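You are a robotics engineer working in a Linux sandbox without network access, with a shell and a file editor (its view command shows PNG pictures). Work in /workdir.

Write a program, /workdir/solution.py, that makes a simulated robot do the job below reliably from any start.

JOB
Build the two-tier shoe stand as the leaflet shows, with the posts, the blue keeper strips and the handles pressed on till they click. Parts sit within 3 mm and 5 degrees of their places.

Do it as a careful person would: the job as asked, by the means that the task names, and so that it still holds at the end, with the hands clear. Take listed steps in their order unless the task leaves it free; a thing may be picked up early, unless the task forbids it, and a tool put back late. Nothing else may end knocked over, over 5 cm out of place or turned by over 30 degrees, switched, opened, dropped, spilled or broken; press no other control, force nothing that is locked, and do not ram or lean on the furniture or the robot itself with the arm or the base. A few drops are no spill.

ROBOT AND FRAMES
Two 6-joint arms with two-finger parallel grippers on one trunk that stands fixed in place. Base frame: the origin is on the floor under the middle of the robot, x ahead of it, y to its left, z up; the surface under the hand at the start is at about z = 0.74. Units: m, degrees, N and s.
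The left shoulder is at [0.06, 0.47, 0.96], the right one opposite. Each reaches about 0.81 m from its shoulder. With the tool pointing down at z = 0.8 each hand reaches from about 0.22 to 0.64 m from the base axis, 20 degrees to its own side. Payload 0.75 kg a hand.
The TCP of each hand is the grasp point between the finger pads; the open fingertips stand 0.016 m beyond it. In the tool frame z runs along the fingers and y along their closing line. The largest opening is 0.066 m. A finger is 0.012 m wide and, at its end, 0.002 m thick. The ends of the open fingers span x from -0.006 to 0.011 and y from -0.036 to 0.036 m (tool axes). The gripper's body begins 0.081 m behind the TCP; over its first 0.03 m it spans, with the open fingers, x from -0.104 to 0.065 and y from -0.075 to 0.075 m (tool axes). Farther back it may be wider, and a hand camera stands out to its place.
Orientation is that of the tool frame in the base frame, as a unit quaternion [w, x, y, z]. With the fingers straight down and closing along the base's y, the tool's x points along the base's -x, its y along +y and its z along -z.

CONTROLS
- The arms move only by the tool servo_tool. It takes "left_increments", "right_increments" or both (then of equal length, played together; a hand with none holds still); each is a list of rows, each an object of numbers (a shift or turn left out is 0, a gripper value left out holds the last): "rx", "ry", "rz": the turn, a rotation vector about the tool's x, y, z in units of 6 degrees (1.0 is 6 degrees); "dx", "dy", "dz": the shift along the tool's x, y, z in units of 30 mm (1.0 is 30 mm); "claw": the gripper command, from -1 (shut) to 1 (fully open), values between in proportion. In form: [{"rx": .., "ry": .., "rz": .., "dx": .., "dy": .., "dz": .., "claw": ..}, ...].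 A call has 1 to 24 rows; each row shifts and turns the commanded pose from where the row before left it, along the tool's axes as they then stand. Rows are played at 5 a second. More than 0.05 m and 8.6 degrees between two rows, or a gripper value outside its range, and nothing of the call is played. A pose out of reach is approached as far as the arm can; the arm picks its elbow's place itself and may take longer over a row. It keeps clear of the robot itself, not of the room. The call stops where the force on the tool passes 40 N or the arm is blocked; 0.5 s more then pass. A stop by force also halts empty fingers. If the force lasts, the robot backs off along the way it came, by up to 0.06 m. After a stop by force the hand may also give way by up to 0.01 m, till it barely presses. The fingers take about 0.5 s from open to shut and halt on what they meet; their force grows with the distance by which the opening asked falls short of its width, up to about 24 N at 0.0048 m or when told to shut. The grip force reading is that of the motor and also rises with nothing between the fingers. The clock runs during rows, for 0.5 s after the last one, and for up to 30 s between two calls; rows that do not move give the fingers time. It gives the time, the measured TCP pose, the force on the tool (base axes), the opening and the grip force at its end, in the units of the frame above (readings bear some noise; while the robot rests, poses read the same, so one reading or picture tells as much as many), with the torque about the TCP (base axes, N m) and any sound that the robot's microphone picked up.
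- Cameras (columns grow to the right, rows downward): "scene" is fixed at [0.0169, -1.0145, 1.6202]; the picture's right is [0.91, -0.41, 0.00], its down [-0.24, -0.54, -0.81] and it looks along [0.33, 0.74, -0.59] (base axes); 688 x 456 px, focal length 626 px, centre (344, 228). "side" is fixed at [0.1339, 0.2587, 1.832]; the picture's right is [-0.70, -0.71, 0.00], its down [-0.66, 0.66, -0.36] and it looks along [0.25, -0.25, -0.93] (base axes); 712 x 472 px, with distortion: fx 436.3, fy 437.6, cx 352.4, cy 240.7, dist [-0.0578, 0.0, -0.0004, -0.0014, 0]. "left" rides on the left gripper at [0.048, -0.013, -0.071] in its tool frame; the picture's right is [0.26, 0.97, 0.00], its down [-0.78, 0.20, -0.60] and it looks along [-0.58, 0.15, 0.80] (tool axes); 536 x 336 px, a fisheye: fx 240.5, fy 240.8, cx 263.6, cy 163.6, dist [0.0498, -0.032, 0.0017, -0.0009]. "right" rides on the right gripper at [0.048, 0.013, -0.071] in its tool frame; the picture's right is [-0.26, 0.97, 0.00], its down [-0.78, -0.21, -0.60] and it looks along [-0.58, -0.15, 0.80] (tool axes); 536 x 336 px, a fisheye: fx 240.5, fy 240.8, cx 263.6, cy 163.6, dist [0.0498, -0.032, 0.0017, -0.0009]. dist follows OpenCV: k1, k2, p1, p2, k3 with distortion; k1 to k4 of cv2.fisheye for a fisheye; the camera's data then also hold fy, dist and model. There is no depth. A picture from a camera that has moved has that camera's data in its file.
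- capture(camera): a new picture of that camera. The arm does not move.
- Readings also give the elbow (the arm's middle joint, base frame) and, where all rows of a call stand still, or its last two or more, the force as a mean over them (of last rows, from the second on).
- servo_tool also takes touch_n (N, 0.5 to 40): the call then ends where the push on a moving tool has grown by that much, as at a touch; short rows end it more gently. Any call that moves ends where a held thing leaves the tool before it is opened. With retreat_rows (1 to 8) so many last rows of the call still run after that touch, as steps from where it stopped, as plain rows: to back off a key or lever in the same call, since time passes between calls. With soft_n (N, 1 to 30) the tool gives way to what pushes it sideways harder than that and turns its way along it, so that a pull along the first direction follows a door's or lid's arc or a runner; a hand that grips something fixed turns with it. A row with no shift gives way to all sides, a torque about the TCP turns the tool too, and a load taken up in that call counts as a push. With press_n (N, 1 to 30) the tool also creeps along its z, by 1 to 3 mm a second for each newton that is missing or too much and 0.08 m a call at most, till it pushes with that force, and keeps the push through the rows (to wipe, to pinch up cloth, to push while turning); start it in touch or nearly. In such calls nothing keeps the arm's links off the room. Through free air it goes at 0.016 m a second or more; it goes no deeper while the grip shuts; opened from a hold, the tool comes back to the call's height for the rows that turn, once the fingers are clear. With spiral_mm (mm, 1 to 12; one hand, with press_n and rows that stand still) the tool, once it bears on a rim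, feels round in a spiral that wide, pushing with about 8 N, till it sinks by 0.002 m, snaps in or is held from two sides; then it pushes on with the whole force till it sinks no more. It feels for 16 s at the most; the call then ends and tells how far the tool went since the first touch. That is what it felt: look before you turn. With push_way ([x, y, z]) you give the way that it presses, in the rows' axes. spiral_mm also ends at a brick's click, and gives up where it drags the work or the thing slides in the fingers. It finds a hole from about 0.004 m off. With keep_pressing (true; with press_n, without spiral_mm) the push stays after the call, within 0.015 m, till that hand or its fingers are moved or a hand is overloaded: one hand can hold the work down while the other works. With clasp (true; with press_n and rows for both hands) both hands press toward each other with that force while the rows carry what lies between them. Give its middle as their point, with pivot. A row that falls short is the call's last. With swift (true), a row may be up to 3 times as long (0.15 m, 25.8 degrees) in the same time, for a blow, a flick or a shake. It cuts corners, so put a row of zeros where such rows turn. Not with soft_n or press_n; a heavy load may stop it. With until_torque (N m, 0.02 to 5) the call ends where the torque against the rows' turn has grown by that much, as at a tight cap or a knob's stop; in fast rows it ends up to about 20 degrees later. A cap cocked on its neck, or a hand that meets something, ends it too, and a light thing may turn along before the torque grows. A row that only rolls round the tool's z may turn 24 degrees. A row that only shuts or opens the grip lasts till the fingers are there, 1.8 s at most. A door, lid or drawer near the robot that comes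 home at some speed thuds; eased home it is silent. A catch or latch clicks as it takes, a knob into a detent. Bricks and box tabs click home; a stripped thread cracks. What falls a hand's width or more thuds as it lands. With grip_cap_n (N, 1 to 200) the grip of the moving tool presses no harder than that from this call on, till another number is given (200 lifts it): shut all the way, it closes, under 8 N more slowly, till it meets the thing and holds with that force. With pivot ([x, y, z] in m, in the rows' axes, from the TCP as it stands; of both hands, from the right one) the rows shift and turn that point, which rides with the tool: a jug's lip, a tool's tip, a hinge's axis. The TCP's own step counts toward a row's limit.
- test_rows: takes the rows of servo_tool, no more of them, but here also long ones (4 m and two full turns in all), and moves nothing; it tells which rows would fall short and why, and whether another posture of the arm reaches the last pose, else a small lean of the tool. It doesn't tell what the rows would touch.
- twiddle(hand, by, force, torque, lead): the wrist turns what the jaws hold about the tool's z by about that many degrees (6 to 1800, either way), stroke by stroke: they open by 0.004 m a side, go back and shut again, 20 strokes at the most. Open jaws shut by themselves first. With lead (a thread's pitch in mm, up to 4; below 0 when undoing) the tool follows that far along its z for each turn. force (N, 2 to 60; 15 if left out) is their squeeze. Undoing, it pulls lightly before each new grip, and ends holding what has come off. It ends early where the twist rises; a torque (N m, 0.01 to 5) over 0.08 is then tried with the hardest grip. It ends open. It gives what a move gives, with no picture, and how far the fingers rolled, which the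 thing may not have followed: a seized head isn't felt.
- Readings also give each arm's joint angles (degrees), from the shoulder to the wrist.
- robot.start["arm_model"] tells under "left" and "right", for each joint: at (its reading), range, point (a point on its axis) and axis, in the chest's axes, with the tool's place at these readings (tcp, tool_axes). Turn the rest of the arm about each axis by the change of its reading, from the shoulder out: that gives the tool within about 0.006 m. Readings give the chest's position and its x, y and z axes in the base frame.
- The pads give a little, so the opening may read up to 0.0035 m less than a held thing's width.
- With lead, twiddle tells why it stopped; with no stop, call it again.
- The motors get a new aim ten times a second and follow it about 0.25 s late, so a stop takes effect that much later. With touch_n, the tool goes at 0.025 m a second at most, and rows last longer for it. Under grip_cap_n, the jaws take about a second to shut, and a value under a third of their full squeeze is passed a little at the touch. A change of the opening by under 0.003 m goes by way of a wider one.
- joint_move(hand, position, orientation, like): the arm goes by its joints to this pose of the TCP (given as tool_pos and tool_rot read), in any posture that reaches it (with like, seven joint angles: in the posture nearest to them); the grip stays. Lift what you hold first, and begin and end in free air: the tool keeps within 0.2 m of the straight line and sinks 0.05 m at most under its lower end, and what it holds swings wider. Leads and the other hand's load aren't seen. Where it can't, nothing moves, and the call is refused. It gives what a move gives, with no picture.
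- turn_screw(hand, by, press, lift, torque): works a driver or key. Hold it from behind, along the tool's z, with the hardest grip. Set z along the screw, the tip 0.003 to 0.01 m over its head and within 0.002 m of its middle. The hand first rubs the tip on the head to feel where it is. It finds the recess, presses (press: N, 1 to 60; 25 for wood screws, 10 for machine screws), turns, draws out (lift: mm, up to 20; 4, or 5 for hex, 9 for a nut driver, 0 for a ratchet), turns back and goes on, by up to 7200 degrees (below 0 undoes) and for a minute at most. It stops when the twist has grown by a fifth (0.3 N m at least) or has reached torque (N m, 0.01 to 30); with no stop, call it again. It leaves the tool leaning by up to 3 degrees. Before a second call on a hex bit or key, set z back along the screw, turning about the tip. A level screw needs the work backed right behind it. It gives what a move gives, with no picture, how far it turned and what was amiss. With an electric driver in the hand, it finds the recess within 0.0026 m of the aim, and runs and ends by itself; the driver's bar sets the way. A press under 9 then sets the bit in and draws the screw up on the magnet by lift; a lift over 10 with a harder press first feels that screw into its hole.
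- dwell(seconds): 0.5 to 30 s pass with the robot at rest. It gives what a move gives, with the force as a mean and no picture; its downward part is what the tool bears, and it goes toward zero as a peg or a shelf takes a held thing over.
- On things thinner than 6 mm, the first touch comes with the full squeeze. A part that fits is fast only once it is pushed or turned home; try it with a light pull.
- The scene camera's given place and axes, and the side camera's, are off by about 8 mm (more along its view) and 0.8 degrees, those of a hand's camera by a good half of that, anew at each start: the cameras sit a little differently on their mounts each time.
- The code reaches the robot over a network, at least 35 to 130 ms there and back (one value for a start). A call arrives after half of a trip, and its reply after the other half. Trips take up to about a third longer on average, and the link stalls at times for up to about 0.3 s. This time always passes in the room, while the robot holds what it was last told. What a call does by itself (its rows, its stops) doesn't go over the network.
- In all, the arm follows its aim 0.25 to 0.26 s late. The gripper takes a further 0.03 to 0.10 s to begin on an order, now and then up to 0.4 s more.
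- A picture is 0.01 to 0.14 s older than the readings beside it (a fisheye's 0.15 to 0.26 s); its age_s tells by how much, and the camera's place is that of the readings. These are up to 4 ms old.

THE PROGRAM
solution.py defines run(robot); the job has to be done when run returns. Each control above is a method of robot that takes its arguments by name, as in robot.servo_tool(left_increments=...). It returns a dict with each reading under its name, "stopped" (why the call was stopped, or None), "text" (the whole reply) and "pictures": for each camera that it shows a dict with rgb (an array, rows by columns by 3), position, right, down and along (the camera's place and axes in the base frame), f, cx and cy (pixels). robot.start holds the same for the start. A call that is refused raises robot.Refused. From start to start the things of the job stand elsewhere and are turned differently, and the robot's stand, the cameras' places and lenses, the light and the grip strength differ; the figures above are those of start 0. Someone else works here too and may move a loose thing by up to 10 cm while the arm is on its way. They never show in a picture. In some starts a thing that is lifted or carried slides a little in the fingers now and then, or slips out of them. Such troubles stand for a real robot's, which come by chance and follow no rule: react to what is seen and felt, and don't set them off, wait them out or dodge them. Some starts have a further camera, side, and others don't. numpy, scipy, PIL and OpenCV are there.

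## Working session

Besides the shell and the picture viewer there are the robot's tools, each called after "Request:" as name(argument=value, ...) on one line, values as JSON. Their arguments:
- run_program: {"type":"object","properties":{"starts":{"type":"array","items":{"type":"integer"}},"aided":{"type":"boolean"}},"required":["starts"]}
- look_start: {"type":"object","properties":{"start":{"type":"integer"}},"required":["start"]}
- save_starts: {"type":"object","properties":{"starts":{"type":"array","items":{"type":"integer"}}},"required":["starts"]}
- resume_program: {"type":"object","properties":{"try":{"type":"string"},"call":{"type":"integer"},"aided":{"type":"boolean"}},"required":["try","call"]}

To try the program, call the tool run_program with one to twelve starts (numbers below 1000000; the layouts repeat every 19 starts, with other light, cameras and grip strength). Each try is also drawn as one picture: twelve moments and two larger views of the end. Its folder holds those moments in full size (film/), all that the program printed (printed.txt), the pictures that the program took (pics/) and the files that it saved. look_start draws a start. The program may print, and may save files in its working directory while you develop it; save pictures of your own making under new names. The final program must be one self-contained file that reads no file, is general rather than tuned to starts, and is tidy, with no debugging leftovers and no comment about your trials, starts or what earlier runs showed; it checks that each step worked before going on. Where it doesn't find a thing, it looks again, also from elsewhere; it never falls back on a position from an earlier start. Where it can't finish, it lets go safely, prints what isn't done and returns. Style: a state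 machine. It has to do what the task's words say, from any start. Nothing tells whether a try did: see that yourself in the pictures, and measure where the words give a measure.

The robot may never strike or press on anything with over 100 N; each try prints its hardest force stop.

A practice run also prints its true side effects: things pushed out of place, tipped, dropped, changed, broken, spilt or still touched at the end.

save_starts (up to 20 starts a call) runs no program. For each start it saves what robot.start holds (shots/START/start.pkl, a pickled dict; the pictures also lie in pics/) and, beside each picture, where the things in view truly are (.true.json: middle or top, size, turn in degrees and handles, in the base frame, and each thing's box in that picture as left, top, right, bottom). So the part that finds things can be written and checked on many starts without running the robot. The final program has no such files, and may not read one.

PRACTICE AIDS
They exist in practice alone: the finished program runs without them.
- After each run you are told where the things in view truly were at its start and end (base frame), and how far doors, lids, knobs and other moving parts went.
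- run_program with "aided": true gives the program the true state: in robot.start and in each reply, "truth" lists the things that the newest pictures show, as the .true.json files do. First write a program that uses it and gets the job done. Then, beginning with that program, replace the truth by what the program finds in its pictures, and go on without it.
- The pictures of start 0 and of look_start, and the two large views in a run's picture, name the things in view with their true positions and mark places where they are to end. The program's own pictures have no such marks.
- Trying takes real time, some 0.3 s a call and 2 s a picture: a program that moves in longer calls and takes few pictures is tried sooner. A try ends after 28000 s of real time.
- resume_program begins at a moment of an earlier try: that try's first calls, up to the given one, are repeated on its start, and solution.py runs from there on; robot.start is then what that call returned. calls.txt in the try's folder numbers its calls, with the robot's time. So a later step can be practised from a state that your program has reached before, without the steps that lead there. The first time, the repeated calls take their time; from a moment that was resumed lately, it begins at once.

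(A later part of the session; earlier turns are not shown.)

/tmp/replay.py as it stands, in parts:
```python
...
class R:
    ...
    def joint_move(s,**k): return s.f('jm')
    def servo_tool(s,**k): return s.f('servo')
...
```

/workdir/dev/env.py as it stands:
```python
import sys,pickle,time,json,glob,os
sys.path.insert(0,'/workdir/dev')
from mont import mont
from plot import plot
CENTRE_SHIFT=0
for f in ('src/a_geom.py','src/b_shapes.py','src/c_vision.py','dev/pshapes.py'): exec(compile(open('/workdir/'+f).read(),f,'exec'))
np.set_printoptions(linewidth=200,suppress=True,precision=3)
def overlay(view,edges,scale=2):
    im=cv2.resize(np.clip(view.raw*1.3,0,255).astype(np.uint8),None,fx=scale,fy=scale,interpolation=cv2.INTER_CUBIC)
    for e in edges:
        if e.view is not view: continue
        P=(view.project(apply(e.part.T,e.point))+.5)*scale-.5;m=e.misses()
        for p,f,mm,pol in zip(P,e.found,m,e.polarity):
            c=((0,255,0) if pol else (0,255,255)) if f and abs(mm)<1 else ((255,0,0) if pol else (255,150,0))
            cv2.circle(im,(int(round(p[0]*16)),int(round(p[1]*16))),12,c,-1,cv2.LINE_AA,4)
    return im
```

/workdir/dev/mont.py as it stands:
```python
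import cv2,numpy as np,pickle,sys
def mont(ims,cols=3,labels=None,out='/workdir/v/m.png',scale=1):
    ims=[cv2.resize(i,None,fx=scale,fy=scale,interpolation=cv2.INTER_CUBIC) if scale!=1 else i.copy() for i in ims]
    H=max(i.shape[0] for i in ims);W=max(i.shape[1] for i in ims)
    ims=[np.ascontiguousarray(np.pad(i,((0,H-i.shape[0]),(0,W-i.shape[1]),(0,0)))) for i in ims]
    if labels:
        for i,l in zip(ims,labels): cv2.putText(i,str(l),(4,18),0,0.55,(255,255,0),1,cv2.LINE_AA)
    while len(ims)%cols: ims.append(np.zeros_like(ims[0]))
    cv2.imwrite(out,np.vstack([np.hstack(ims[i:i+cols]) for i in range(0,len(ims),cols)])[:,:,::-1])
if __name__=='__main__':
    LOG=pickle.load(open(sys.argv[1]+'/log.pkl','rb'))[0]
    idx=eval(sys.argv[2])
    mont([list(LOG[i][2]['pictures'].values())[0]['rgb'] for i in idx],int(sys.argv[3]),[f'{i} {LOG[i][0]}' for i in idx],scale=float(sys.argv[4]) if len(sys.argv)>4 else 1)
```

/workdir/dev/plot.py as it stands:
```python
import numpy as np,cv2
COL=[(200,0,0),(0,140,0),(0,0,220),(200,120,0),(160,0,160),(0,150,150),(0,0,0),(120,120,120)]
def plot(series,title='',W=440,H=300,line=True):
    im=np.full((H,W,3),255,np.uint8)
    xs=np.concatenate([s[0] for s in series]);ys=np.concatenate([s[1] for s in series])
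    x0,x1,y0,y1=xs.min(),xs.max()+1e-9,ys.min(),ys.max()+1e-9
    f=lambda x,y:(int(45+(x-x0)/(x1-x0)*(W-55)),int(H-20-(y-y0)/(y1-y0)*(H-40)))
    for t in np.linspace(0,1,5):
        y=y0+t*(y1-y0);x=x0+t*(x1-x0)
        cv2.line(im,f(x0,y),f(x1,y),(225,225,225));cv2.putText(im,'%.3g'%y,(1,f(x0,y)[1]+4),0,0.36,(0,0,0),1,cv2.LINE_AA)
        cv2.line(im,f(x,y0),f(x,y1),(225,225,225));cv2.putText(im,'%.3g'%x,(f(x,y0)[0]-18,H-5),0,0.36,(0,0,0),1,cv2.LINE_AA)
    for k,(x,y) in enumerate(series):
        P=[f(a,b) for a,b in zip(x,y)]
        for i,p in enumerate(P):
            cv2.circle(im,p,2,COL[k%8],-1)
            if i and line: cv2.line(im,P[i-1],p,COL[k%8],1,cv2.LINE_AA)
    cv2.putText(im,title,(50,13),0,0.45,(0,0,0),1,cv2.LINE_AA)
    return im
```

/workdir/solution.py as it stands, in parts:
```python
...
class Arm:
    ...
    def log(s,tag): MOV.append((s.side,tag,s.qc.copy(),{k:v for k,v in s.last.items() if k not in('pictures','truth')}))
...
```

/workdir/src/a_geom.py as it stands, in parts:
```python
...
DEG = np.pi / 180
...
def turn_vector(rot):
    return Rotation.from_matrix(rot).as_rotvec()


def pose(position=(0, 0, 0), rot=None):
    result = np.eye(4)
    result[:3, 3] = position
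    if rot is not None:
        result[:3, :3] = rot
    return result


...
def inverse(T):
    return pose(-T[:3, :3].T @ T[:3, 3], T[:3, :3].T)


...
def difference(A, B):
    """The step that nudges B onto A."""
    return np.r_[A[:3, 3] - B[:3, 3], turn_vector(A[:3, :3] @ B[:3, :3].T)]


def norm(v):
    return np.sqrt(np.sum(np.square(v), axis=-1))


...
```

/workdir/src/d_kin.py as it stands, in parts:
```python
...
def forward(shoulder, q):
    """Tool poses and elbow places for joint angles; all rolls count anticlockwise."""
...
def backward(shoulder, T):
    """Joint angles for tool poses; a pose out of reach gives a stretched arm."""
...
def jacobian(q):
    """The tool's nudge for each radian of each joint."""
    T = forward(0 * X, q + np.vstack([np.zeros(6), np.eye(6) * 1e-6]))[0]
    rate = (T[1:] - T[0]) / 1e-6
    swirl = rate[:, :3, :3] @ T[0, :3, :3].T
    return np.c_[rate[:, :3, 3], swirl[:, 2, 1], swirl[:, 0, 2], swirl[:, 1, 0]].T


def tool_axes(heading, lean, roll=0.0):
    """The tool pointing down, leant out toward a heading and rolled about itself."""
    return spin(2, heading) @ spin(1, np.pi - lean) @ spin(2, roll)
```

View /workdir/v/m.png

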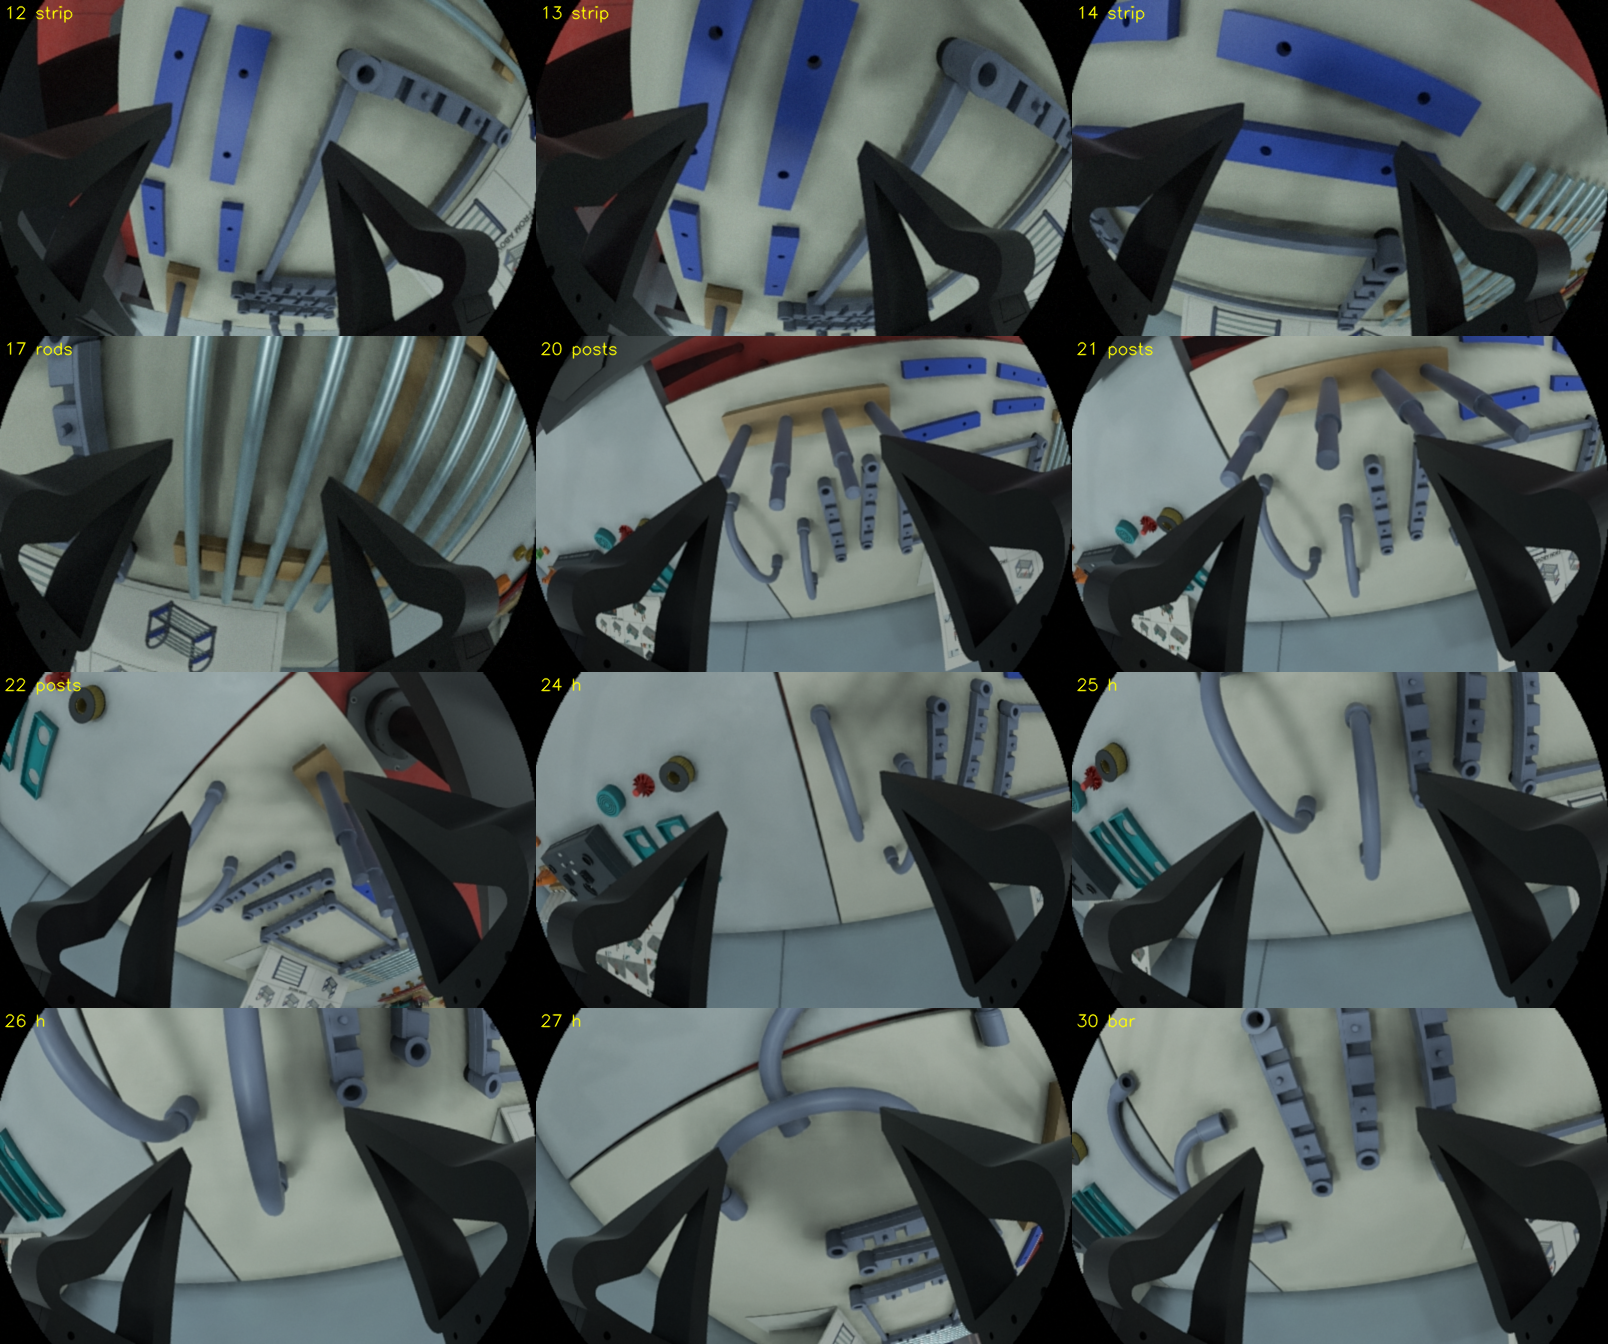

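```bash
cd /workdir; cat > /tmp/a.py <<'E'
exec(open('dev/env.py').read())
LOG,MOV=pickle.load(open('runs/005_start13/log.pkl','rb'))
g=lambda im:(255*(im/255.)**.55).astype(np.uint8)
I=[-10,-6,-2,-9,-5,-1,-16,-15,-14,-13,-12,-11]
mont([g(LOG[i][2]['pictures'][LOG[i][1]]['rgb']) for i in I],3,[f"{LOG[i][0]} {LOG[i][1]} {LOG[i][3][LOG[i][1]+'_grip_width']}" for i in I])
print([(l[1],l[3][l[1]+'_grip_width'],l[3][l[1]+'_finger_force']) for l in LOG[-10:]])
E
python3 /tmp/a.py
```

```text
[('left', 0.0, 24.4), ('right', 0.0, 26.0), ('left', 0.01, 0.1), ('right', 0.01, 0.0), ('left', 0.023, 0.1), ('right', 0.023, 0.1), ('left', 0.04, 0.0), ('right', 0.04, 0.1), ('left', 0.066, 0.1), ('right', 0.066, 0.1)]
```

View /workdir/v/m.png

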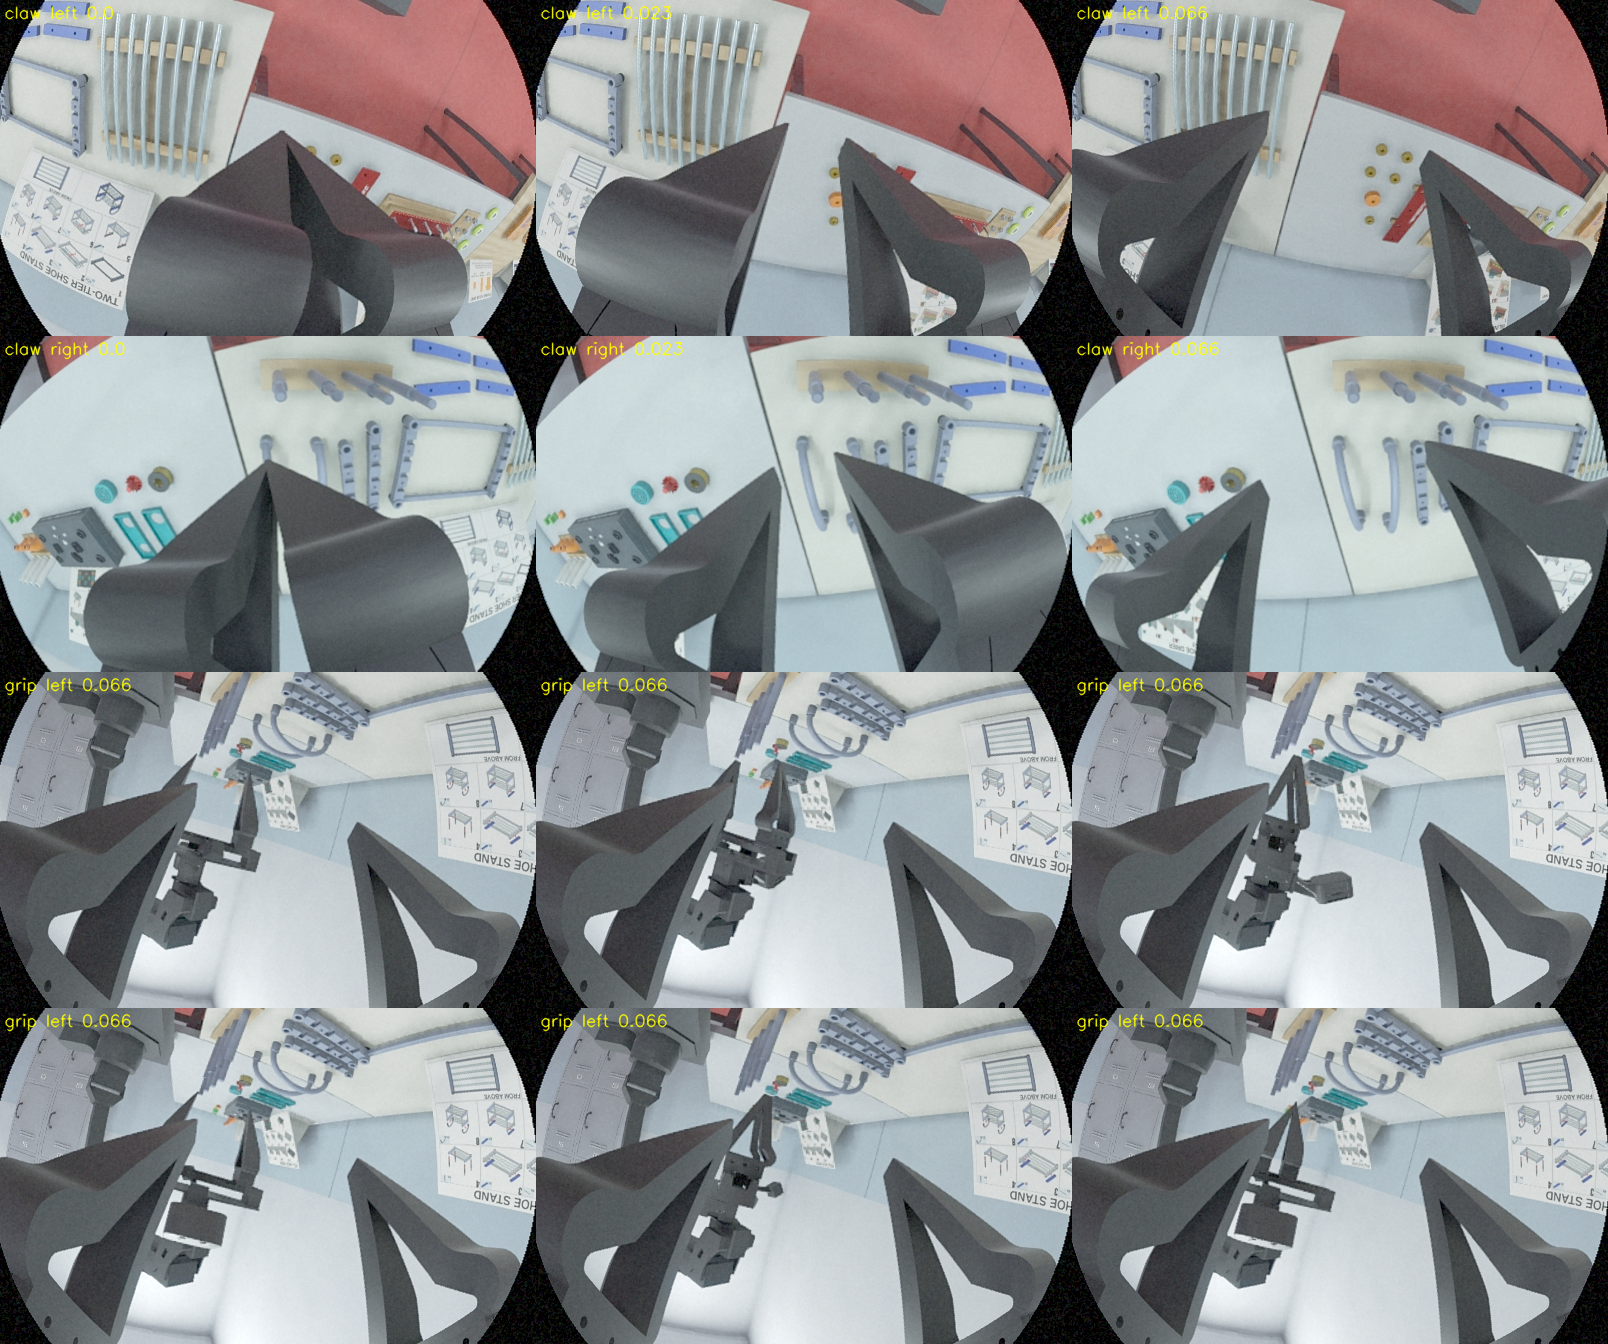

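```bash
cd /workdir; cat > /tmp/a.py <<'E'
exec(open('dev/env.py').read());exec(open('src/d_kin.py').read())
def Q(r,side):
    sg=1 if side=='right' else -1;sh=np.array([.06,-.47*sg,.96])
    q=np.array(r[side+'_joint angles'])[[0,1,3,4,5,6]]*[sg,1,1,sg,1,sg]*DEG
    return q
P=[]
for run in ('005_start10','005_start13'):
    LOG,MOV=pickle.load(open(f'runs/{run}/log.pkl','rb'))
    for side in ('left','right'):
        M=[m for m in MOV if m[0]==side]
        E=[];TT=[];DQ=[];QQ=[]
        for a,b in zip(M,M[1:]):
            r=b[3];q=Q(r,side);w=np.r_[r.get(side+'_mean force',r[side+'_contact_force']),r[side+'_moment']]
            E.append(q-b[2]);TT.append(jacobian(q).T@w);DQ.append(q-Q(a[3],side));QQ.append(q)
        E=np.array(E);TT=np.array(TT)
        print(run,side)
        for j in range(6):
            A=np.c_[E[:,j],np.ones(len(E))];k=np.linalg.lstsq(A,TT[:,j],rcond=None)[0]
            print('  j',j,'K %.0f'%k[0],'ratio %.0f'%(TT[:,j].std()/E[:,j].std()),'off %.2f'%k[1],'res %.3f'%(TT[:,j]-A@k).std(),'tau range',np.round(np.percentile(TT[:,j],[5,95]),2))
        P.append((E,TT,np.array(DQ),np.array(QQ)))
pickle.dump(P,open('/tmp/P.pkl','wb'))
E
python3 /tmp/a.py; cat dev/plot.py
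```

```text
005_start10 left
  j 0 K 31 ratio 120 off -0.08 res 0.508 tau range [-1.08  0.66]
  j 1 K 9 ratio 59 off 0.34 res 0.843 tau range [-0.4   2.22]
  j 2 K 195 ratio 274 off -1.19 res 1.700 tau range [-2.94  3.42]
  j 3 K 6 ratio 39 off 0.02 res 0.216 tau range [-0.29  0.34]
  j 4 K -40 ratio 288 off 0.08 res 1.568 tau range [-1.9  2.5]
  j 5 K 0 ratio 5 off -0.00 res 0.033 tau range [-0.05  0.06]
005_start10 right
  j 0 K 31 ratio 150 off -0.13 res 0.565 tau range [-1.09  0.96]
  j 1 K 0 ratio 81 off 0.20 res 1.020 tau range [-1.4   2.05]
  j 2 K 180 ratio 254 off -1.22 res 1.825 tau range [-3.11  3.87]
  j 3 K 9 ratio 52 off 0.08 res 0.216 tau range [-0.36  0.34]
  j 4 K 13 ratio 268 off 0.01 res 1.732 tau range [-1.99  3.25]
  j 5 K 2 ratio 6 off 0.00 res 0.035 tau range [-0.05  0.06]
005_start13 left
  j 0 K 20 ratio 176 off -0.02 res 0.581 tau range [-1.12  1.02]
  j 1 K 16 ratio 67 off 0.16 res 1.085 tau range [-1.5  2.3]
  j 2 K 237 ratio 311 off -1.40 res 1.638 tau range [-3.38  4.  ]
  j 3 K 2 ratio 38 off -0.01 res 0.252 tau range [-0.42  0.42]
  j 4 K -34 ratio 344 off 0.05 res 1.758 tau range [-2.51  3.15]
  j 5 K 0 ratio 7 off 0.01 res 0.047 tau range [-0.06  0.08]
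005_start13 right
  j 0 K 28 ratio 131 off -0.10 res 0.444 tau range [-0.94  0.49]
  j 1 K 12 ratio 56 off 0.11 res 0.900 tau range [-1.4   1.72]
  j 2 K 193 ratio 323 off -0.83 res 1.906 tau range [-2.99  3.75]
  j 3 K 6 ratio 38 off 0.04 res 0.167 tau range [-0.21  0.35]
  j 4 K 71 ratio 342 off 0.07 res 1.641 tau range [-2.06  2.67]
  j 5 K 3 ratio 7 off -0.00 res 0.037 tau range [-0.07  0.06]
import numpy as np,cv2
COL=[(200,0,0),(0,140,0),(0,0,220),(200,120,0),(160,0,160),(0,150,150),(0,0,0),(120,120,120)]
def plot(series,title='',W=440,H=300,line=True):
    im=np.full((H,W,3),255,np.uint8)
    xs=np.concatenate([s[0] for s in series]);ys=np.concatenate([s[1] for s in series])
    x0,x1,y0,y1=xs.min(),xs.max()+1e-9,ys.min(),ys.max()+1e-9
    f=lambda x,y:(int(45+(x-x0)/(x1-x0)*(W-55)),int(H-20-(y-y0)/(y1-y0)*(H-40)))
    for t in np.linspace(0,1,5):
        y=y0+t*(y1-y0);x=x0+t*(x1-x0)
        cv2.line(im,f(x0,y),f(x1,y),(225,225,225));cv2.putText(im,'%.3g'%y,(1,f(x0,y)[1]+4),0,0.36,(0,0,0),1,cv2.LINE_AA)
        cv2.line(im,f(x,y0),f(x,y1),(225,225,225));cv2.putText(im,'%.3g'%x,(f(x,y0)[0]-18,H-5),0,0.36,(0,0,0),1,cv2.LINE_AA)
    for k,(x,y) in enumerate(series):
        P=[f(a,b) for a,b in zip(x,y)]
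        for i,p in enumerate(P):
            cv2.circle(im,p,2,COL[k%8],-1)
            if i and line: cv2.line(im,P[i-1],p,COL[k%8],1,cv2.LINE_AA)
    cv2.putText(im,title,(50,13),0,0.45,(0,0,0),1,cv2.LINE_AA)
    return im
```

```bash
cd /workdir; cat > /tmp/exp.py <<'E'
import pickle,time
MOV=[]
class Arm:
    def __init__(s,robot,side):
        s.r=robot;s.side=side;s.sg=1 if side=='right' else -1;s.sh=np.array([.06,-.47*s.sg,.96])
    def q(s,r): return np.array(r[s.side+'_joint angles'])[[0,1,3,4,5,6]]*[s.sg,1,1,s.sg,1,s.sg]*DEG
    def sync(s,q):
        T=forward(s.sh,q)[0];x,y,z,w=Rotation.from_matrix(T[:3,:3]).as_quat()
        s.r.joint_move(hand=s.side,position=T[:3,3].tolist(),orientation=[float(v) for v in (w,x,y,z)]);s.qc=q.copy()
    def rows(s,qs):
        T=forward(s.sh,np.vstack([s.qc,qs]))[0];D=[inverse(a)@b for a,b in zip(T,T[1:])];s.qc=np.array(qs[-1])
        return [dict(zip('dx dy dz rx ry rz'.split(),np.r_[d[:3,3]/.03,turn_vector(d[:3,:3])/6/DEG].tolist())) for d in D]
def run(robot):
    t0=time.time()
    A=[Arm(robot,'left'),Arm(robot,'right')];rng=np.random.default_rng(1)
    def play(tag,QS):
        r=robot.servo_tool(**{a.side+'_increments':a.rows(qs) for a,qs in zip(A,QS)})
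        MOV.append((tag,[a.qc.copy() for a in A],{k:v for k,v in r.items() if k not in('pictures','truth')},time.time()-t0))
    Q0=[backward(A[0].sh,pose((.45,.25,1.0),tool_axes(0,.2))),backward(A[1].sh,pose((.56,-.12,1.02),tool_axes(0,.5)))]
    for a,q in zip(A,Q0): a.sync(q)
    amp=np.array([1,2.5,1.6,1,1,1])*DEG
    sg=np.ones((2,6));off=np.zeros((2,6))
    for i in range(110):
        st=rng.choice([0,.05,.1,.1,.2,.4],(2,6))*DEG*np.array([1,1.5,1.2,1,1,1])
        off+=sg*st;sg=np.where(abs(off)>amp,-np.sign(off),sg)
        play('step',[[q+o] for q,o in zip(Q0,off)])
        if i%10==9: play('hold',[[q+o]*5 for q,o in zip(Q0,off)])
    for i in range(12):
        off=rng.uniform(-1,1,(2,6))*DEG
        a0=np.array([.6,1.8,1.2,.6,.6,.6])*DEG
        play('dither',[[q+o+a0*(1-k/23)*(1 if k//2%2 else -1) for k in range(24)] for q,o in zip(Q0,off)])
    for n in (3,8,16):
      for i in range(8):
        off=rng.uniform(-1,1,(2,6))*DEG
        back=np.array([1.5,4,-2.5,1.5,1.5,1.5])*DEG
        play('ramp%d'%n,[[q+o-back]*4+[q+o-back*(1-k/n) for k in range(1,n+1)] for q,o in zip(Q0,off)])
    pickle.dump((MOV,Q0),open('log.pkl','wb'));print(time.time()-t0)
E
cat src/a_geom.py src/d_kin.py /tmp/exp.py > solution.py; python3 -c "import solution"
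```

```text
(no output)
```

Request:
run_program(starts=[2,21,43])

```text
start 2: the program crashed; ended at 109 s after 124 calls; force stops 0; side effects: none; picture: runs/006_start2/film.png
truly, at the start (base frame, m): stand base frame middle [0.486, 0.051, 0.759], turned -90.0 degrees; steel rod middle [0.499, 0.482, 0.757], turned -5.0 degrees; steel rod middle [0.497, 0.451, 0.757], turned -5.0 degrees; steel rod middle [0.495, 0.42, 0.757], turned -5.0 degrees; steel rod middle [0.492, 0.389, 0.757], turned -5.0 degrees; steel rod middle [0.49, 0.358, 0.757], turned -5.0 degrees; steel rod middle [0.487, 0.328, 0.757], turned -5.0 degrees; steel rod middle [0.485, 0.297, 0.757], turned -5.0 degrees; steel rod middle [0.482, 0.266, 0.757], turned -5.0 degrees; notched side bar middle [0.521, -0.423, 0.754], turned 86.0 degrees; notched side bar middle [0.545, -0.209, 0.754], turned 82.0 degrees; corner post middle [0.308, -0.15, 0.838], turned 95.0 degrees; corner post middle [0.313, -0.205, 0.838], turned 95.0 degrees; corner post middle [0.317, -0.259, 0.838], turned 95.0 degrees; corner post middle [0.322, -0.314, 0.838], turned 95.0 degrees; arched handle middle [0.524, -0.288, 0.789], turned -93.0 degrees
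truly, at the end (base frame, m): stand base frame middle [0.486, 0.051, 0.759], turned -90.0 degrees; steel rod middle [0.499, 0.482, 0.757], turned -5.0 degrees; steel rod middle [0.497, 0.451, 0.757], turned -5.0 degrees; steel rod middle [0.495, 0.42, 0.757], turned -5.0 degrees; steel rod middle [0.492, 0.389, 0.757], turned -5.0 degrees; steel rod middle [0.49, 0.358, 0.757], turned -5.0 degrees; steel rod middle [0.487, 0.328, 0.757], turned -5.0 degrees; steel rod middle [0.485, 0.297, 0.757], turned -5.0 degrees; steel rod middle [0.482, 0.266, 0.757], turned -5.0 degrees; notched side bar middle [0.521, -0.423, 0.754], turned 86.0 degrees; notched side bar middle [0.545, -0.209, 0.754], turned 82.0 degrees; corner post middle [0.308, -0.15, 0.838], turned 95.0 degrees; corner post middle [0.313, -0.205, 0.838], turned 95.0 degrees; corner post middle [0.317, -0.259, 0.838], turned 95.0 degrees; corner post middle [0.322, -0.314, 0.838], turned 95.0 degrees; arched handle middle [0.524, -0.288, 0.789], turned -93.0 degrees
Traceback (most recent call last):
  File "solution.py", line 174, in run
    play('dither',[[q+o+a0*(1-k/23)*(1 if k//2%2 else -1) for k in range(24)] for q,o in zip(Q0,off)])
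    ~~~~^^^^^^^^^^^^^^^^^^^^^^^^^^^^^^^^^^^^^^^^^^^^^^^^^^^^^^^^^^^^^^^^^^^^^^^^^^^^^^^^^^^^^^^^^^^^^^
  File "solution.py", line 160, in play
    r=robot.servo_tool(**{a.side+'_increments':a.rows(qs) for a,qs in zip(A,QS)})
Refused: row 1 steps farther than a row can; nothing moved

start 21: the program crashed; ended at 104 s after 124 calls; force stops 0; side effects: none; picture: runs/006_start21/film.png
truly, at the start (base frame, m): stand base frame middle [0.486, 0.051, 0.759], turned -90.0 degrees; steel rod middle [0.499, 0.482, 0.757], turned -5.0 degrees; steel rod middle [0.497, 0.451, 0.757], turned -5.0 degrees; steel rod middle [0.495, 0.42, 0.757], turned -5.0 degrees; steel rod middle [0.492, 0.389, 0.757], turned -5.0 degrees; steel rod middle [0.49, 0.358, 0.757], turned -5.0 degrees; steel rod middle [0.487, 0.328, 0.757], turned -5.0 degrees; steel rod middle [0.485, 0.297, 0.757], turned -5.0 degrees; steel rod middle [0.482, 0.266, 0.757], turned -5.0 degrees; notched side bar middle [0.521, -0.423, 0.754], turned 86.0 degrees; notched side bar middle [0.545, -0.209, 0.754], turned 82.0 degrees; corner post middle [0.308, -0.15, 0.838], turned 95.0 degrees; corner post middle [0.313, -0.205, 0.838], turned 95.0 degrees; corner post middle [0.317, -0.259, 0.838], turned 95.0 degrees; corner post middle [0.322, -0.314, 0.838], turned 95.0 degrees; arched handle middle [0.524, -0.288, 0.789], turned -93.0 degrees
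truly, at the end (base frame, m): stand base frame middle [0.486, 0.051, 0.759], turned -90.0 degrees; steel rod middle [0.499, 0.482, 0.757], turned -5.0 degrees; steel rod middle [0.497, 0.451, 0.757], turned -5.0 degrees; steel rod middle [0.495, 0.42, 0.757], turned -5.0 degrees; steel rod middle [0.492, 0.389, 0.757], turned -5.0 degrees; steel rod middle [0.49, 0.358, 0.757], turned -5.0 degrees; steel rod middle [0.487, 0.328, 0.757], turned -5.0 degrees; steel rod middle [0.485, 0.297, 0.757], turned -5.0 degrees; steel rod middle [0.482, 0.266, 0.757], turned -5.0 degrees; notched side bar middle [0.521, -0.423, 0.754], turned 86.0 degrees; notched side bar middle [0.545, -0.209, 0.754], turned 82.0 degrees; corner post middle [0.308, -0.15, 0.838], turned 95.0 degrees; corner post middle [0.313, -0.205, 0.838], turned 95.0 degrees; corner post middle [0.317, -0.259, 0.838], turned 95.0 degrees; corner post middle [0.322, -0.314, 0.838], turned 95.0 degrees; arched handle middle [0.524, -0.288, 0.789], turned -93.0 degrees
Traceback (most recent call last):
  File "solution.py", line 174, in run
    play('dither',[[q+o+a0*(1-k/23)*(1 if k//2%2 else -1) for k in range(24)] for q,o in zip(Q0,off)])
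    ~~~~^^^^^^^^^^^^^^^^^^^^^^^^^^^^^^^^^^^^^^^^^^^^^^^^^^^^^^^^^^^^^^^^^^^^^^^^^^^^^^^^^^^^^^^^^^^^^^
  File "solution.py", line 160, in play
    r=robot.servo_tool(**{a.side+'_increments':a.rows(qs) for a,qs in zip(A,QS)})
Refused: row 1 steps farther than a row can; nothing moved

start 43: the program crashed; ended at 107 s after 124 calls; force stops 0; side effects: none; picture: runs/006_start43/film.png
truly, at the start (base frame, m): stand base frame middle [0.508, 0.039, 0.759], turned -93.0 degrees; steel rod middle [0.46, 0.499, 0.757], turned 2.0 degrees; steel rod middle [0.461, 0.468, 0.757], turned 2.0 degrees; steel rod middle [0.462, 0.437, 0.757], turned 2.0 degrees; steel rod middle [0.463, 0.406, 0.757], turned 2.0 degrees; steel rod middle [0.463, 0.375, 0.757], turned 2.0 degrees; steel rod middle [0.464, 0.344, 0.757], turned 2.0 degrees; steel rod middle [0.465, 0.313, 0.757], turned 2.0 degrees; steel rod middle [0.466, 0.282, 0.757], turned 2.0 degrees; notched side bar middle [0.525, -0.174, 0.754], turned 85.0 degrees; notched side bar middle [0.508, -0.24, 0.754], turned -99.0 degrees; corner post middle [0.355, -0.221, 0.838], turned 79.0 degrees; corner post middle [0.344, -0.275, 0.838], turned 79.0 degrees; corner post middle [0.334, -0.329, 0.838], turned 79.0 degrees; corner post middle [0.324, -0.383, 0.838], turned 79.0 degrees; arched handle middle [0.528, -0.322, 0.789], turned -88.0 degrees
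truly, at the end (base frame, m): stand base frame middle [0.508, 0.039, 0.759], turned -93.0 degrees; steel rod middle [0.46, 0.499, 0.757], turned 2.0 degrees; steel rod middle [0.461, 0.468, 0.757], turned 2.0 degrees; steel rod middle [0.462, 0.437, 0.757], turned 2.0 degrees; steel rod middle [0.463, 0.406, 0.757], turned 2.0 degrees; steel rod middle [0.463, 0.375, 0.757], turned 2.0 degrees; steel rod middle [0.464, 0.344, 0.757], turned 2.0 degrees; steel rod middle [0.465, 0.313, 0.757], turned 2.0 degrees; steel rod middle [0.466, 0.282, 0.757], turned 2.0 degrees; notched side bar middle [0.525, -0.174, 0.754], turned 85.0 degrees; notched side bar middle [0.508, -0.24, 0.754], turned -99.0 degrees; corner post middle [0.355, -0.221, 0.838], turned 79.0 degrees; corner post middle [0.344, -0.275, 0.838], turned 79.0 degrees; corner post middle [0.334, -0.329, 0.838], turned 79.0 degrees; corner post middle [0.324, -0.383, 0.838], turned 79.0 degrees; arched handle middle [0.528, -0.322, 0.789], turned -88.0 degrees
Traceback (most recent call last):
  File "solution.py", line 174, in run
    play('dither',[[q+o+a0*(1-k/23)*(1 if k//2%2 else -1) for k in range(24)] for q,o in zip(Q0,off)])
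    ~~~~^^^^^^^^^^^^^^^^^^^^^^^^^^^^^^^^^^^^^^^^^^^^^^^^^^^^^^^^^^^^^^^^^^^^^^^^^^^^^^^^^^^^^^^^^^^^^^
  File "solution.py", line 160, in play
    r=robot.servo_tool(**{a.side+'_increments':a.rows(qs) for a,qs in zip(A,QS)})
Refused: row 1 steps farther than a row can; nothing moved
```

```bash
cd /workdir; cat > dev/tail.py <<'E'


# ======== development harness (not part of the final program)
import pickle as _pk, signal as _sg, time as _tm, traceback as _tb
_real_run = run
NOTES = []
class _Proxy:
    def __init__(s, r):
        s._r = r; s.start = r.start; s.Refused = r.Refused; s.t0 = _tm.time()
        s.log = [('start', {}, s._strip(r.start), 0)]
    def _strip(s, rep):
        rep = dict(rep)
        if rep.get('pictures'): rep['pictures'] = {c: {k: v for k, v in p.items() if k != 'rgb'} for c, p in rep['pictures'].items()}
        return rep
    def __getattr__(s, name):
        f = getattr(s._r, name)
        def call(**kw):
            try: rep = f(**kw)
            except s.Refused as e:
                s.log.append((name, kw, {'refused': str(e)}, _tm.time() - s.t0)); raise
            s.log.append((name, kw, s._strip(rep), _tm.time() - s.t0))
            return rep
        return call
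class _Watchdog(BaseException): pass
def _bark(*a): raise _Watchdog()
def run(robot):
    global PROXY
    PROXY = p = _Proxy(robot)
    _sg.signal(_sg.SIGALRM, _bark); _sg.alarm(globals().get('LIMIT', 900))
    try: _real_run(p)
    except _Watchdog: print('WATCHDOG', _tb.format_exc()[-500:])
    except Exception: print('CRASH', _tb.format_exc()[-900:])
    finally:
        _sg.alarm(0); _pk.dump((p.log, NOTES), open('log.pkl', 'wb')); print('real %.0f s, cpu %.0f s' % (_tm.time() - p.t0, _tm.process_time()))
E
cat > /tmp/exp.py <<'E'
class Arm:
    def __init__(s,robot,side):
        s.r=robot;s.side=side;s.sg=1 if side=='right' else -1;s.sh=np.array([.06,-.47*s.sg,.96])
    def sync(s,q):
        T=forward(s.sh,q)[0];x,y,z,w=Rotation.from_matrix(T[:3,:3]).as_quat()
        s.r.joint_move(hand=s.side,position=T[:3,3].tolist(),orientation=[float(v) for v in (w,x,y,z)]);s.qc=q.copy()
    def rows(s,qs):
        T=forward(s.sh,np.vstack([s.qc,qs]))[0];D=[inverse(a)@b for a,b in zip(T,T[1:])];s.qc=np.array(qs[-1])
        assert max(norm(d[:3,3]) for d in D)<.05 and max(norm(turn_vector(d[:3,:3])) for d in D)<8.6*DEG
        return [dict(zip('dx dy dz rx ry rz'.split(),np.r_[d[:3,3]/.03,turn_vector(d[:3,:3])/6/DEG].tolist())) for d in D]
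def run(robot):
    A=[Arm(robot,'left'),Arm(robot,'right')];rng=np.random.default_rng(1)
    def play(tag,QS):
        r=robot.servo_tool(**{a.side+'_increments':a.rows(qs) for a,qs in zip(A,QS)})
        NOTES.append((tag,[a.qc.copy() for a in A],r))
    Q0=[backward(A[0].sh,pose((.45,.25,1.0),tool_axes(0,.2))),backward(A[1].sh,pose((.54,-.12,1.04),tool_axes(0,.5)))]
    for a,q in zip(A,Q0): a.sync(q)
    amp=np.array([1,2.5,1.6,1,1,1])*DEG
    sg=np.ones((2,6));off=np.zeros((2,6))
    for i in range(110):
        st=rng.choice([0,.05,.1,.1,.2,.4],(2,6))*DEG*np.array([1,1.5,1.2,1,1,1])
        off+=sg*st;sg=np.where(abs(off)>amp,-np.sign(off),sg)
        play('step',[[q+o] for q,o in zip(Q0,off)])
        if i%10==9: play('hold',[[q+o]*5 for q,o in zip(Q0,off)])
    play('x',[[q] for q in Q0])
    for i in range(12):
        off=rng.uniform(-.7,.7,(2,6))*DEG
        a0=np.array([.6,1.8,-1.2,.6,.6,.6])*DEG
        play('dither',[[q+o+a0*(1-k/23)*(1 if k//2%2 else -1) for k in range(24)] for q,o in zip(Q0,off)])
    for n in (3,8,16):
      for i in range(8):
        off=rng.uniform(-.7,.7,(2,6))*DEG
        back=np.array([1.5,4,-2.5,1.5,1.5,1.5])*DEG
        play('ramp%d'%n,[[q+o-back/2]+[q+o-back]*4+[q+o-back*(1-k/n) for k in range(1,n+1)] for q,o in zip(Q0,off)])
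E
cat src/a_geom.py src/d_kin.py /tmp/exp.py dev/tail.py > solution.py; cd /tmp; python3 -c "
import sys;sys.path.insert(0,'/workdir')
import solution
class R:
    start={};Refused=KeyError
    def servo_tool(s,**k): return {}
    joint_move=servo_tool
solution.run(R())"
```

```text
real 0 s, cpu 1 s
```

Request:
run_program(starts=[2,43])

```text
start 2: the program ran to its end; ended at 256 s after 160 calls; force stops 0; side effects: none; picture: runs/007_start2/film.png
truly, at the start (base frame, m): stand base frame middle [0.486, 0.051, 0.759], turned -90.0 degrees; steel rod middle [0.499, 0.482, 0.757], turned -5.0 degrees; steel rod middle [0.497, 0.451, 0.757], turned -5.0 degrees; steel rod middle [0.495, 0.42, 0.757], turned -5.0 degrees; steel rod middle [0.492, 0.389, 0.757], turned -5.0 degrees; steel rod middle [0.49, 0.358, 0.757], turned -5.0 degrees; steel rod middle [0.487, 0.328, 0.757], turned -5.0 degrees; steel rod middle [0.485, 0.297, 0.757], turned -5.0 degrees; steel rod middle [0.482, 0.266, 0.757], turned -5.0 degrees; notched side bar middle [0.521, -0.423, 0.754], turned 86.0 degrees; notched side bar middle [0.545, -0.209, 0.754], turned 82.0 degrees; corner post middle [0.308, -0.15, 0.838], turned 95.0 degrees; corner post middle [0.313, -0.205, 0.838], turned 95.0 degrees; corner post middle [0.317, -0.259, 0.838], turned 95.0 degrees; corner post middle [0.322, -0.314, 0.838], turned 95.0 degrees; arched handle middle [0.524, -0.288, 0.789], turned -93.0 degrees
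truly, at the end (base frame, m): stand base frame middle [0.486, 0.051, 0.759], turned -90.0 degrees; steel rod middle [0.499, 0.482, 0.757], turned -5.0 degrees; steel rod middle [0.497, 0.451, 0.757], turned -5.0 degrees; steel rod middle [0.495, 0.42, 0.757], turned -5.0 degrees; steel rod middle [0.492, 0.389, 0.757], turned -5.0 degrees; steel rod middle [0.49, 0.358, 0.757], turned -5.0 degrees; steel rod middle [0.487, 0.328, 0.757], turned -5.0 degrees; steel rod middle [0.485, 0.297, 0.757], turned -5.0 degrees; steel rod middle [0.482, 0.266, 0.757], turned -5.0 degrees; notched side bar middle [0.521, -0.423, 0.754], turned 86.0 degrees; notched side bar middle [0.545, -0.209, 0.754], turned 82.0 degrees; corner post middle [0.308, -0.15, 0.838], turned 95.0 degrees; corner post middle [0.313, -0.205, 0.838], turned 95.0 degrees; corner post middle [0.317, -0.259, 0.838], turned 95.0 degrees; corner post middle [0.322, -0.314, 0.838], turned 95.0 degrees; arched handle middle [0.524, -0.288, 0.789], turned -93.0 degrees
real 263 s, cpu 1 s

start 43: the program ran to its end; ended at 254 s after 160 calls; force stops 0; side effects: none; picture: runs/007_start43/film.png
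truly, at the start (base frame, m): stand base frame middle [0.508, 0.039, 0.759], turned -93.0 degrees; steel rod middle [0.46, 0.499, 0.757], turned 2.0 degrees; steel rod middle [0.461, 0.468, 0.757], turned 2.0 degrees; steel rod middle [0.462, 0.437, 0.757], turned 2.0 degrees; steel rod middle [0.463, 0.406, 0.757], turned 2.0 degrees; steel rod middle [0.463, 0.375, 0.757], turned 2.0 degrees; steel rod middle [0.464, 0.344, 0.757], turned 2.0 degrees; steel rod middle [0.465, 0.313, 0.757], turned 2.0 degrees; steel rod middle [0.466, 0.282, 0.757], turned 2.0 degrees; notched side bar middle [0.525, -0.174, 0.754], turned 85.0 degrees; notched side bar middle [0.508, -0.24, 0.754], turned -99.0 degrees; corner post middle [0.355, -0.221, 0.838], turned 79.0 degrees; corner post middle [0.344, -0.275, 0.838], turned 79.0 degrees; corner post middle [0.334, -0.329, 0.838], turned 79.0 degrees; corner post middle [0.324, -0.383, 0.838], turned 79.0 degrees; arched handle middle [0.528, -0.322, 0.789], turned -88.0 degrees
truly, at the end (base frame, m): stand base frame middle [0.508, 0.039, 0.759], turned -93.0 degrees; steel rod middle [0.46, 0.499, 0.757], turned 2.0 degrees; steel rod middle [0.461, 0.468, 0.757], turned 2.0 degrees; steel rod middle [0.462, 0.437, 0.757], turned 2.0 degrees; steel rod middle [0.463, 0.406, 0.757], turned 2.0 degrees; steel rod middle [0.463, 0.375, 0.757], turned 2.0 degrees; steel rod middle [0.464, 0.344, 0.757], turned 2.0 degrees; steel rod middle [0.465, 0.313, 0.757], turned 2.0 degrees; steel rod middle [0.466, 0.282, 0.757], turned 2.0 degrees; notched side bar middle [0.525, -0.174, 0.754], turned 85.0 degrees; notched side bar middle [0.508, -0.24, 0.754], turned -99.0 degrees; corner post middle [0.355, -0.221,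 0.838], turned 79.0 degrees; corner post middle [0.344, -0.275, 0.838], turned 79.0 degrees; corner post middle [0.334, -0.329, 0.838], turned 79.0 degrees; corner post middle [0.324, -0.383, 0.838], turned 79.0 degrees; arched handle middle [0.528, -0.322, 0.789], turned -88.0 degrees
real 254 s, cpu 1 s
```

```bash
cd /workdir; cat > /tmp/a.py <<'E'
exec(open('dev/env.py').read());exec(open('src/d_kin.py').read())
def Q(r,side):
    sg=1 if side=='right' else -1;sh=np.array([.06,-.47*sg,.96])
    q=np.array(r[side+'_joint angles'])[[0,1,3,4,5,6]]*[sg,1,1,sg,1,sg]*DEG
    w,x,y,z=r[side+'_tool_rot'];T=pose(r[side+'_tool_pos'],Rotation.from_quat([x,y,z,w]).as_matrix())
    J=jacobian(q);d=difference(T,forward(sh,q)[0]);W=np.array([1/1e-4]*3+[1/(.05*DEG)]*3)
    return q+np.linalg.lstsq(np.vstack([J*W[:,None],np.eye(6)/(.04*DEG)]),np.r_[d*W,np.zeros(6)],rcond=None)[0]
ims=[]
for run in ('007_start2','007_start43'):
    N=pickle.load(open(f'runs/{run}/log.pkl','rb'))[1]
    for k,side in enumerate(('left','right')):
        C=np.array([n[1][k] for n in N])/DEG;M=np.array([Q(n[2],side) for n in N])/DEG;tag=np.array([n[0] for n in N])
        s=(tag=='step')|(tag=='hold');t=np.arange(s.sum())
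        if (run=='007_start2')==(k==0): ims+=[plot([(t,(C-C[0])[s,j]),(t,(M-C[0])[s,j]),(t,(M-C)[s,j])],f'{run} {side} j{j}',W=560) for j in range(6)]
        for tg in ('dither','ramp3','ramp8','ramp16'): print(run,side,tg,np.round((M-C)[tag==tg].mean(0),2),np.round((M-C)[tag==tg].std(0),2))
        i=np.where(tag=='hold')[0];print('creep',np.round((M[i]-M[i-1]).std(0),3))
mont(ims,3)
E
python3 /tmp/a.py
```

```text
007_start2 left dither [-0.03  1.23  0.37 -0.12 -0.1  -0.04] [0.07 0.09 0.08 0.17 0.06 0.18]
007_start2 left ramp3 [-0.1   0.1   0.86 -0.45 -0.36 -0.12] [0.08 0.09 0.14 0.07 0.16 0.14]
007_start2 left ramp8 [-0.17  0.03  0.93 -0.33 -0.37 -0.19] [0.05 0.12 0.18 0.09 0.19 0.17]
007_start2 left ramp16 [-0.45  0.06  0.6  -0.29  0.06 -0.69] [0.16 0.08 0.24 0.11 0.23 0.24]
creep [0.031 0.051 0.057 0.019 0.061 0.015]
007_start2 right dither [-0.13  1.94 -0.89  0.22  0.85 -0.32] [0.08 0.32 0.61 0.11 0.39 0.16]
007_start2 right ramp3 [-0.39  0.95 -0.78  0.09  0.74 -0.77] [0.08 0.29 0.5  0.12 0.31 0.18]
007_start2 right ramp8 [-0.37  0.88 -0.56  0.03  0.52 -0.58] [0.05 0.28 0.45 0.08 0.31 0.17]
007_start2 right ramp16 [-0.42  1.08 -1.38  0.08  1.12 -0.88] [0.1  0.29 0.48 0.15 0.29 0.26]
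creep [0.02  0.05  0.097 0.046 0.049 0.021]
007_start43 left dither [ 0.03  1.24  0.4  -0.21 -0.11  0.06] [0.08 0.13 0.11 0.09 0.13 0.17]
007_start43 left ramp3 [-0.17  0.09  0.98 -0.4  -0.5  -0.14] [0.06 0.09 0.13 0.11 0.11 0.07]
007_start43 left ramp8 [-0.16  0.03  1.01 -0.4  -0.4  -0.15] [0.1  0.12 0.21 0.1  0.18 0.18]
007_start43 left ramp16 [-0.4   0.12  0.55 -0.28  0.06 -0.51] [0.24 0.05 0.23 0.14 0.26 0.37]
creep [0.02  0.068 0.097 0.106 0.098 0.035]
007_start43 right dither [-0.14  1.99 -0.8   0.21  0.75 -0.37] [0.06 0.25 0.74 0.07 0.45 0.19]
007_start43 right ramp3 [-0.39  1.03 -0.98  0.12  0.82 -0.74] [0.11 0.25 0.53 0.15 0.28 0.26]
007_start43 right ramp8 [-0.34  0.99 -0.87  0.01  0.73 -0.7 ] [0.03 0.15 0.26 0.07 0.15 0.15]
007_start43 right ramp16 [-0.43  0.95 -1.24 -0.01  1.05 -0.88] [0.06 0.15 0.3  0.08 0.23 0.2 ]
creep [0.026 0.071 0.126 0.078 0.13  0.034]
```

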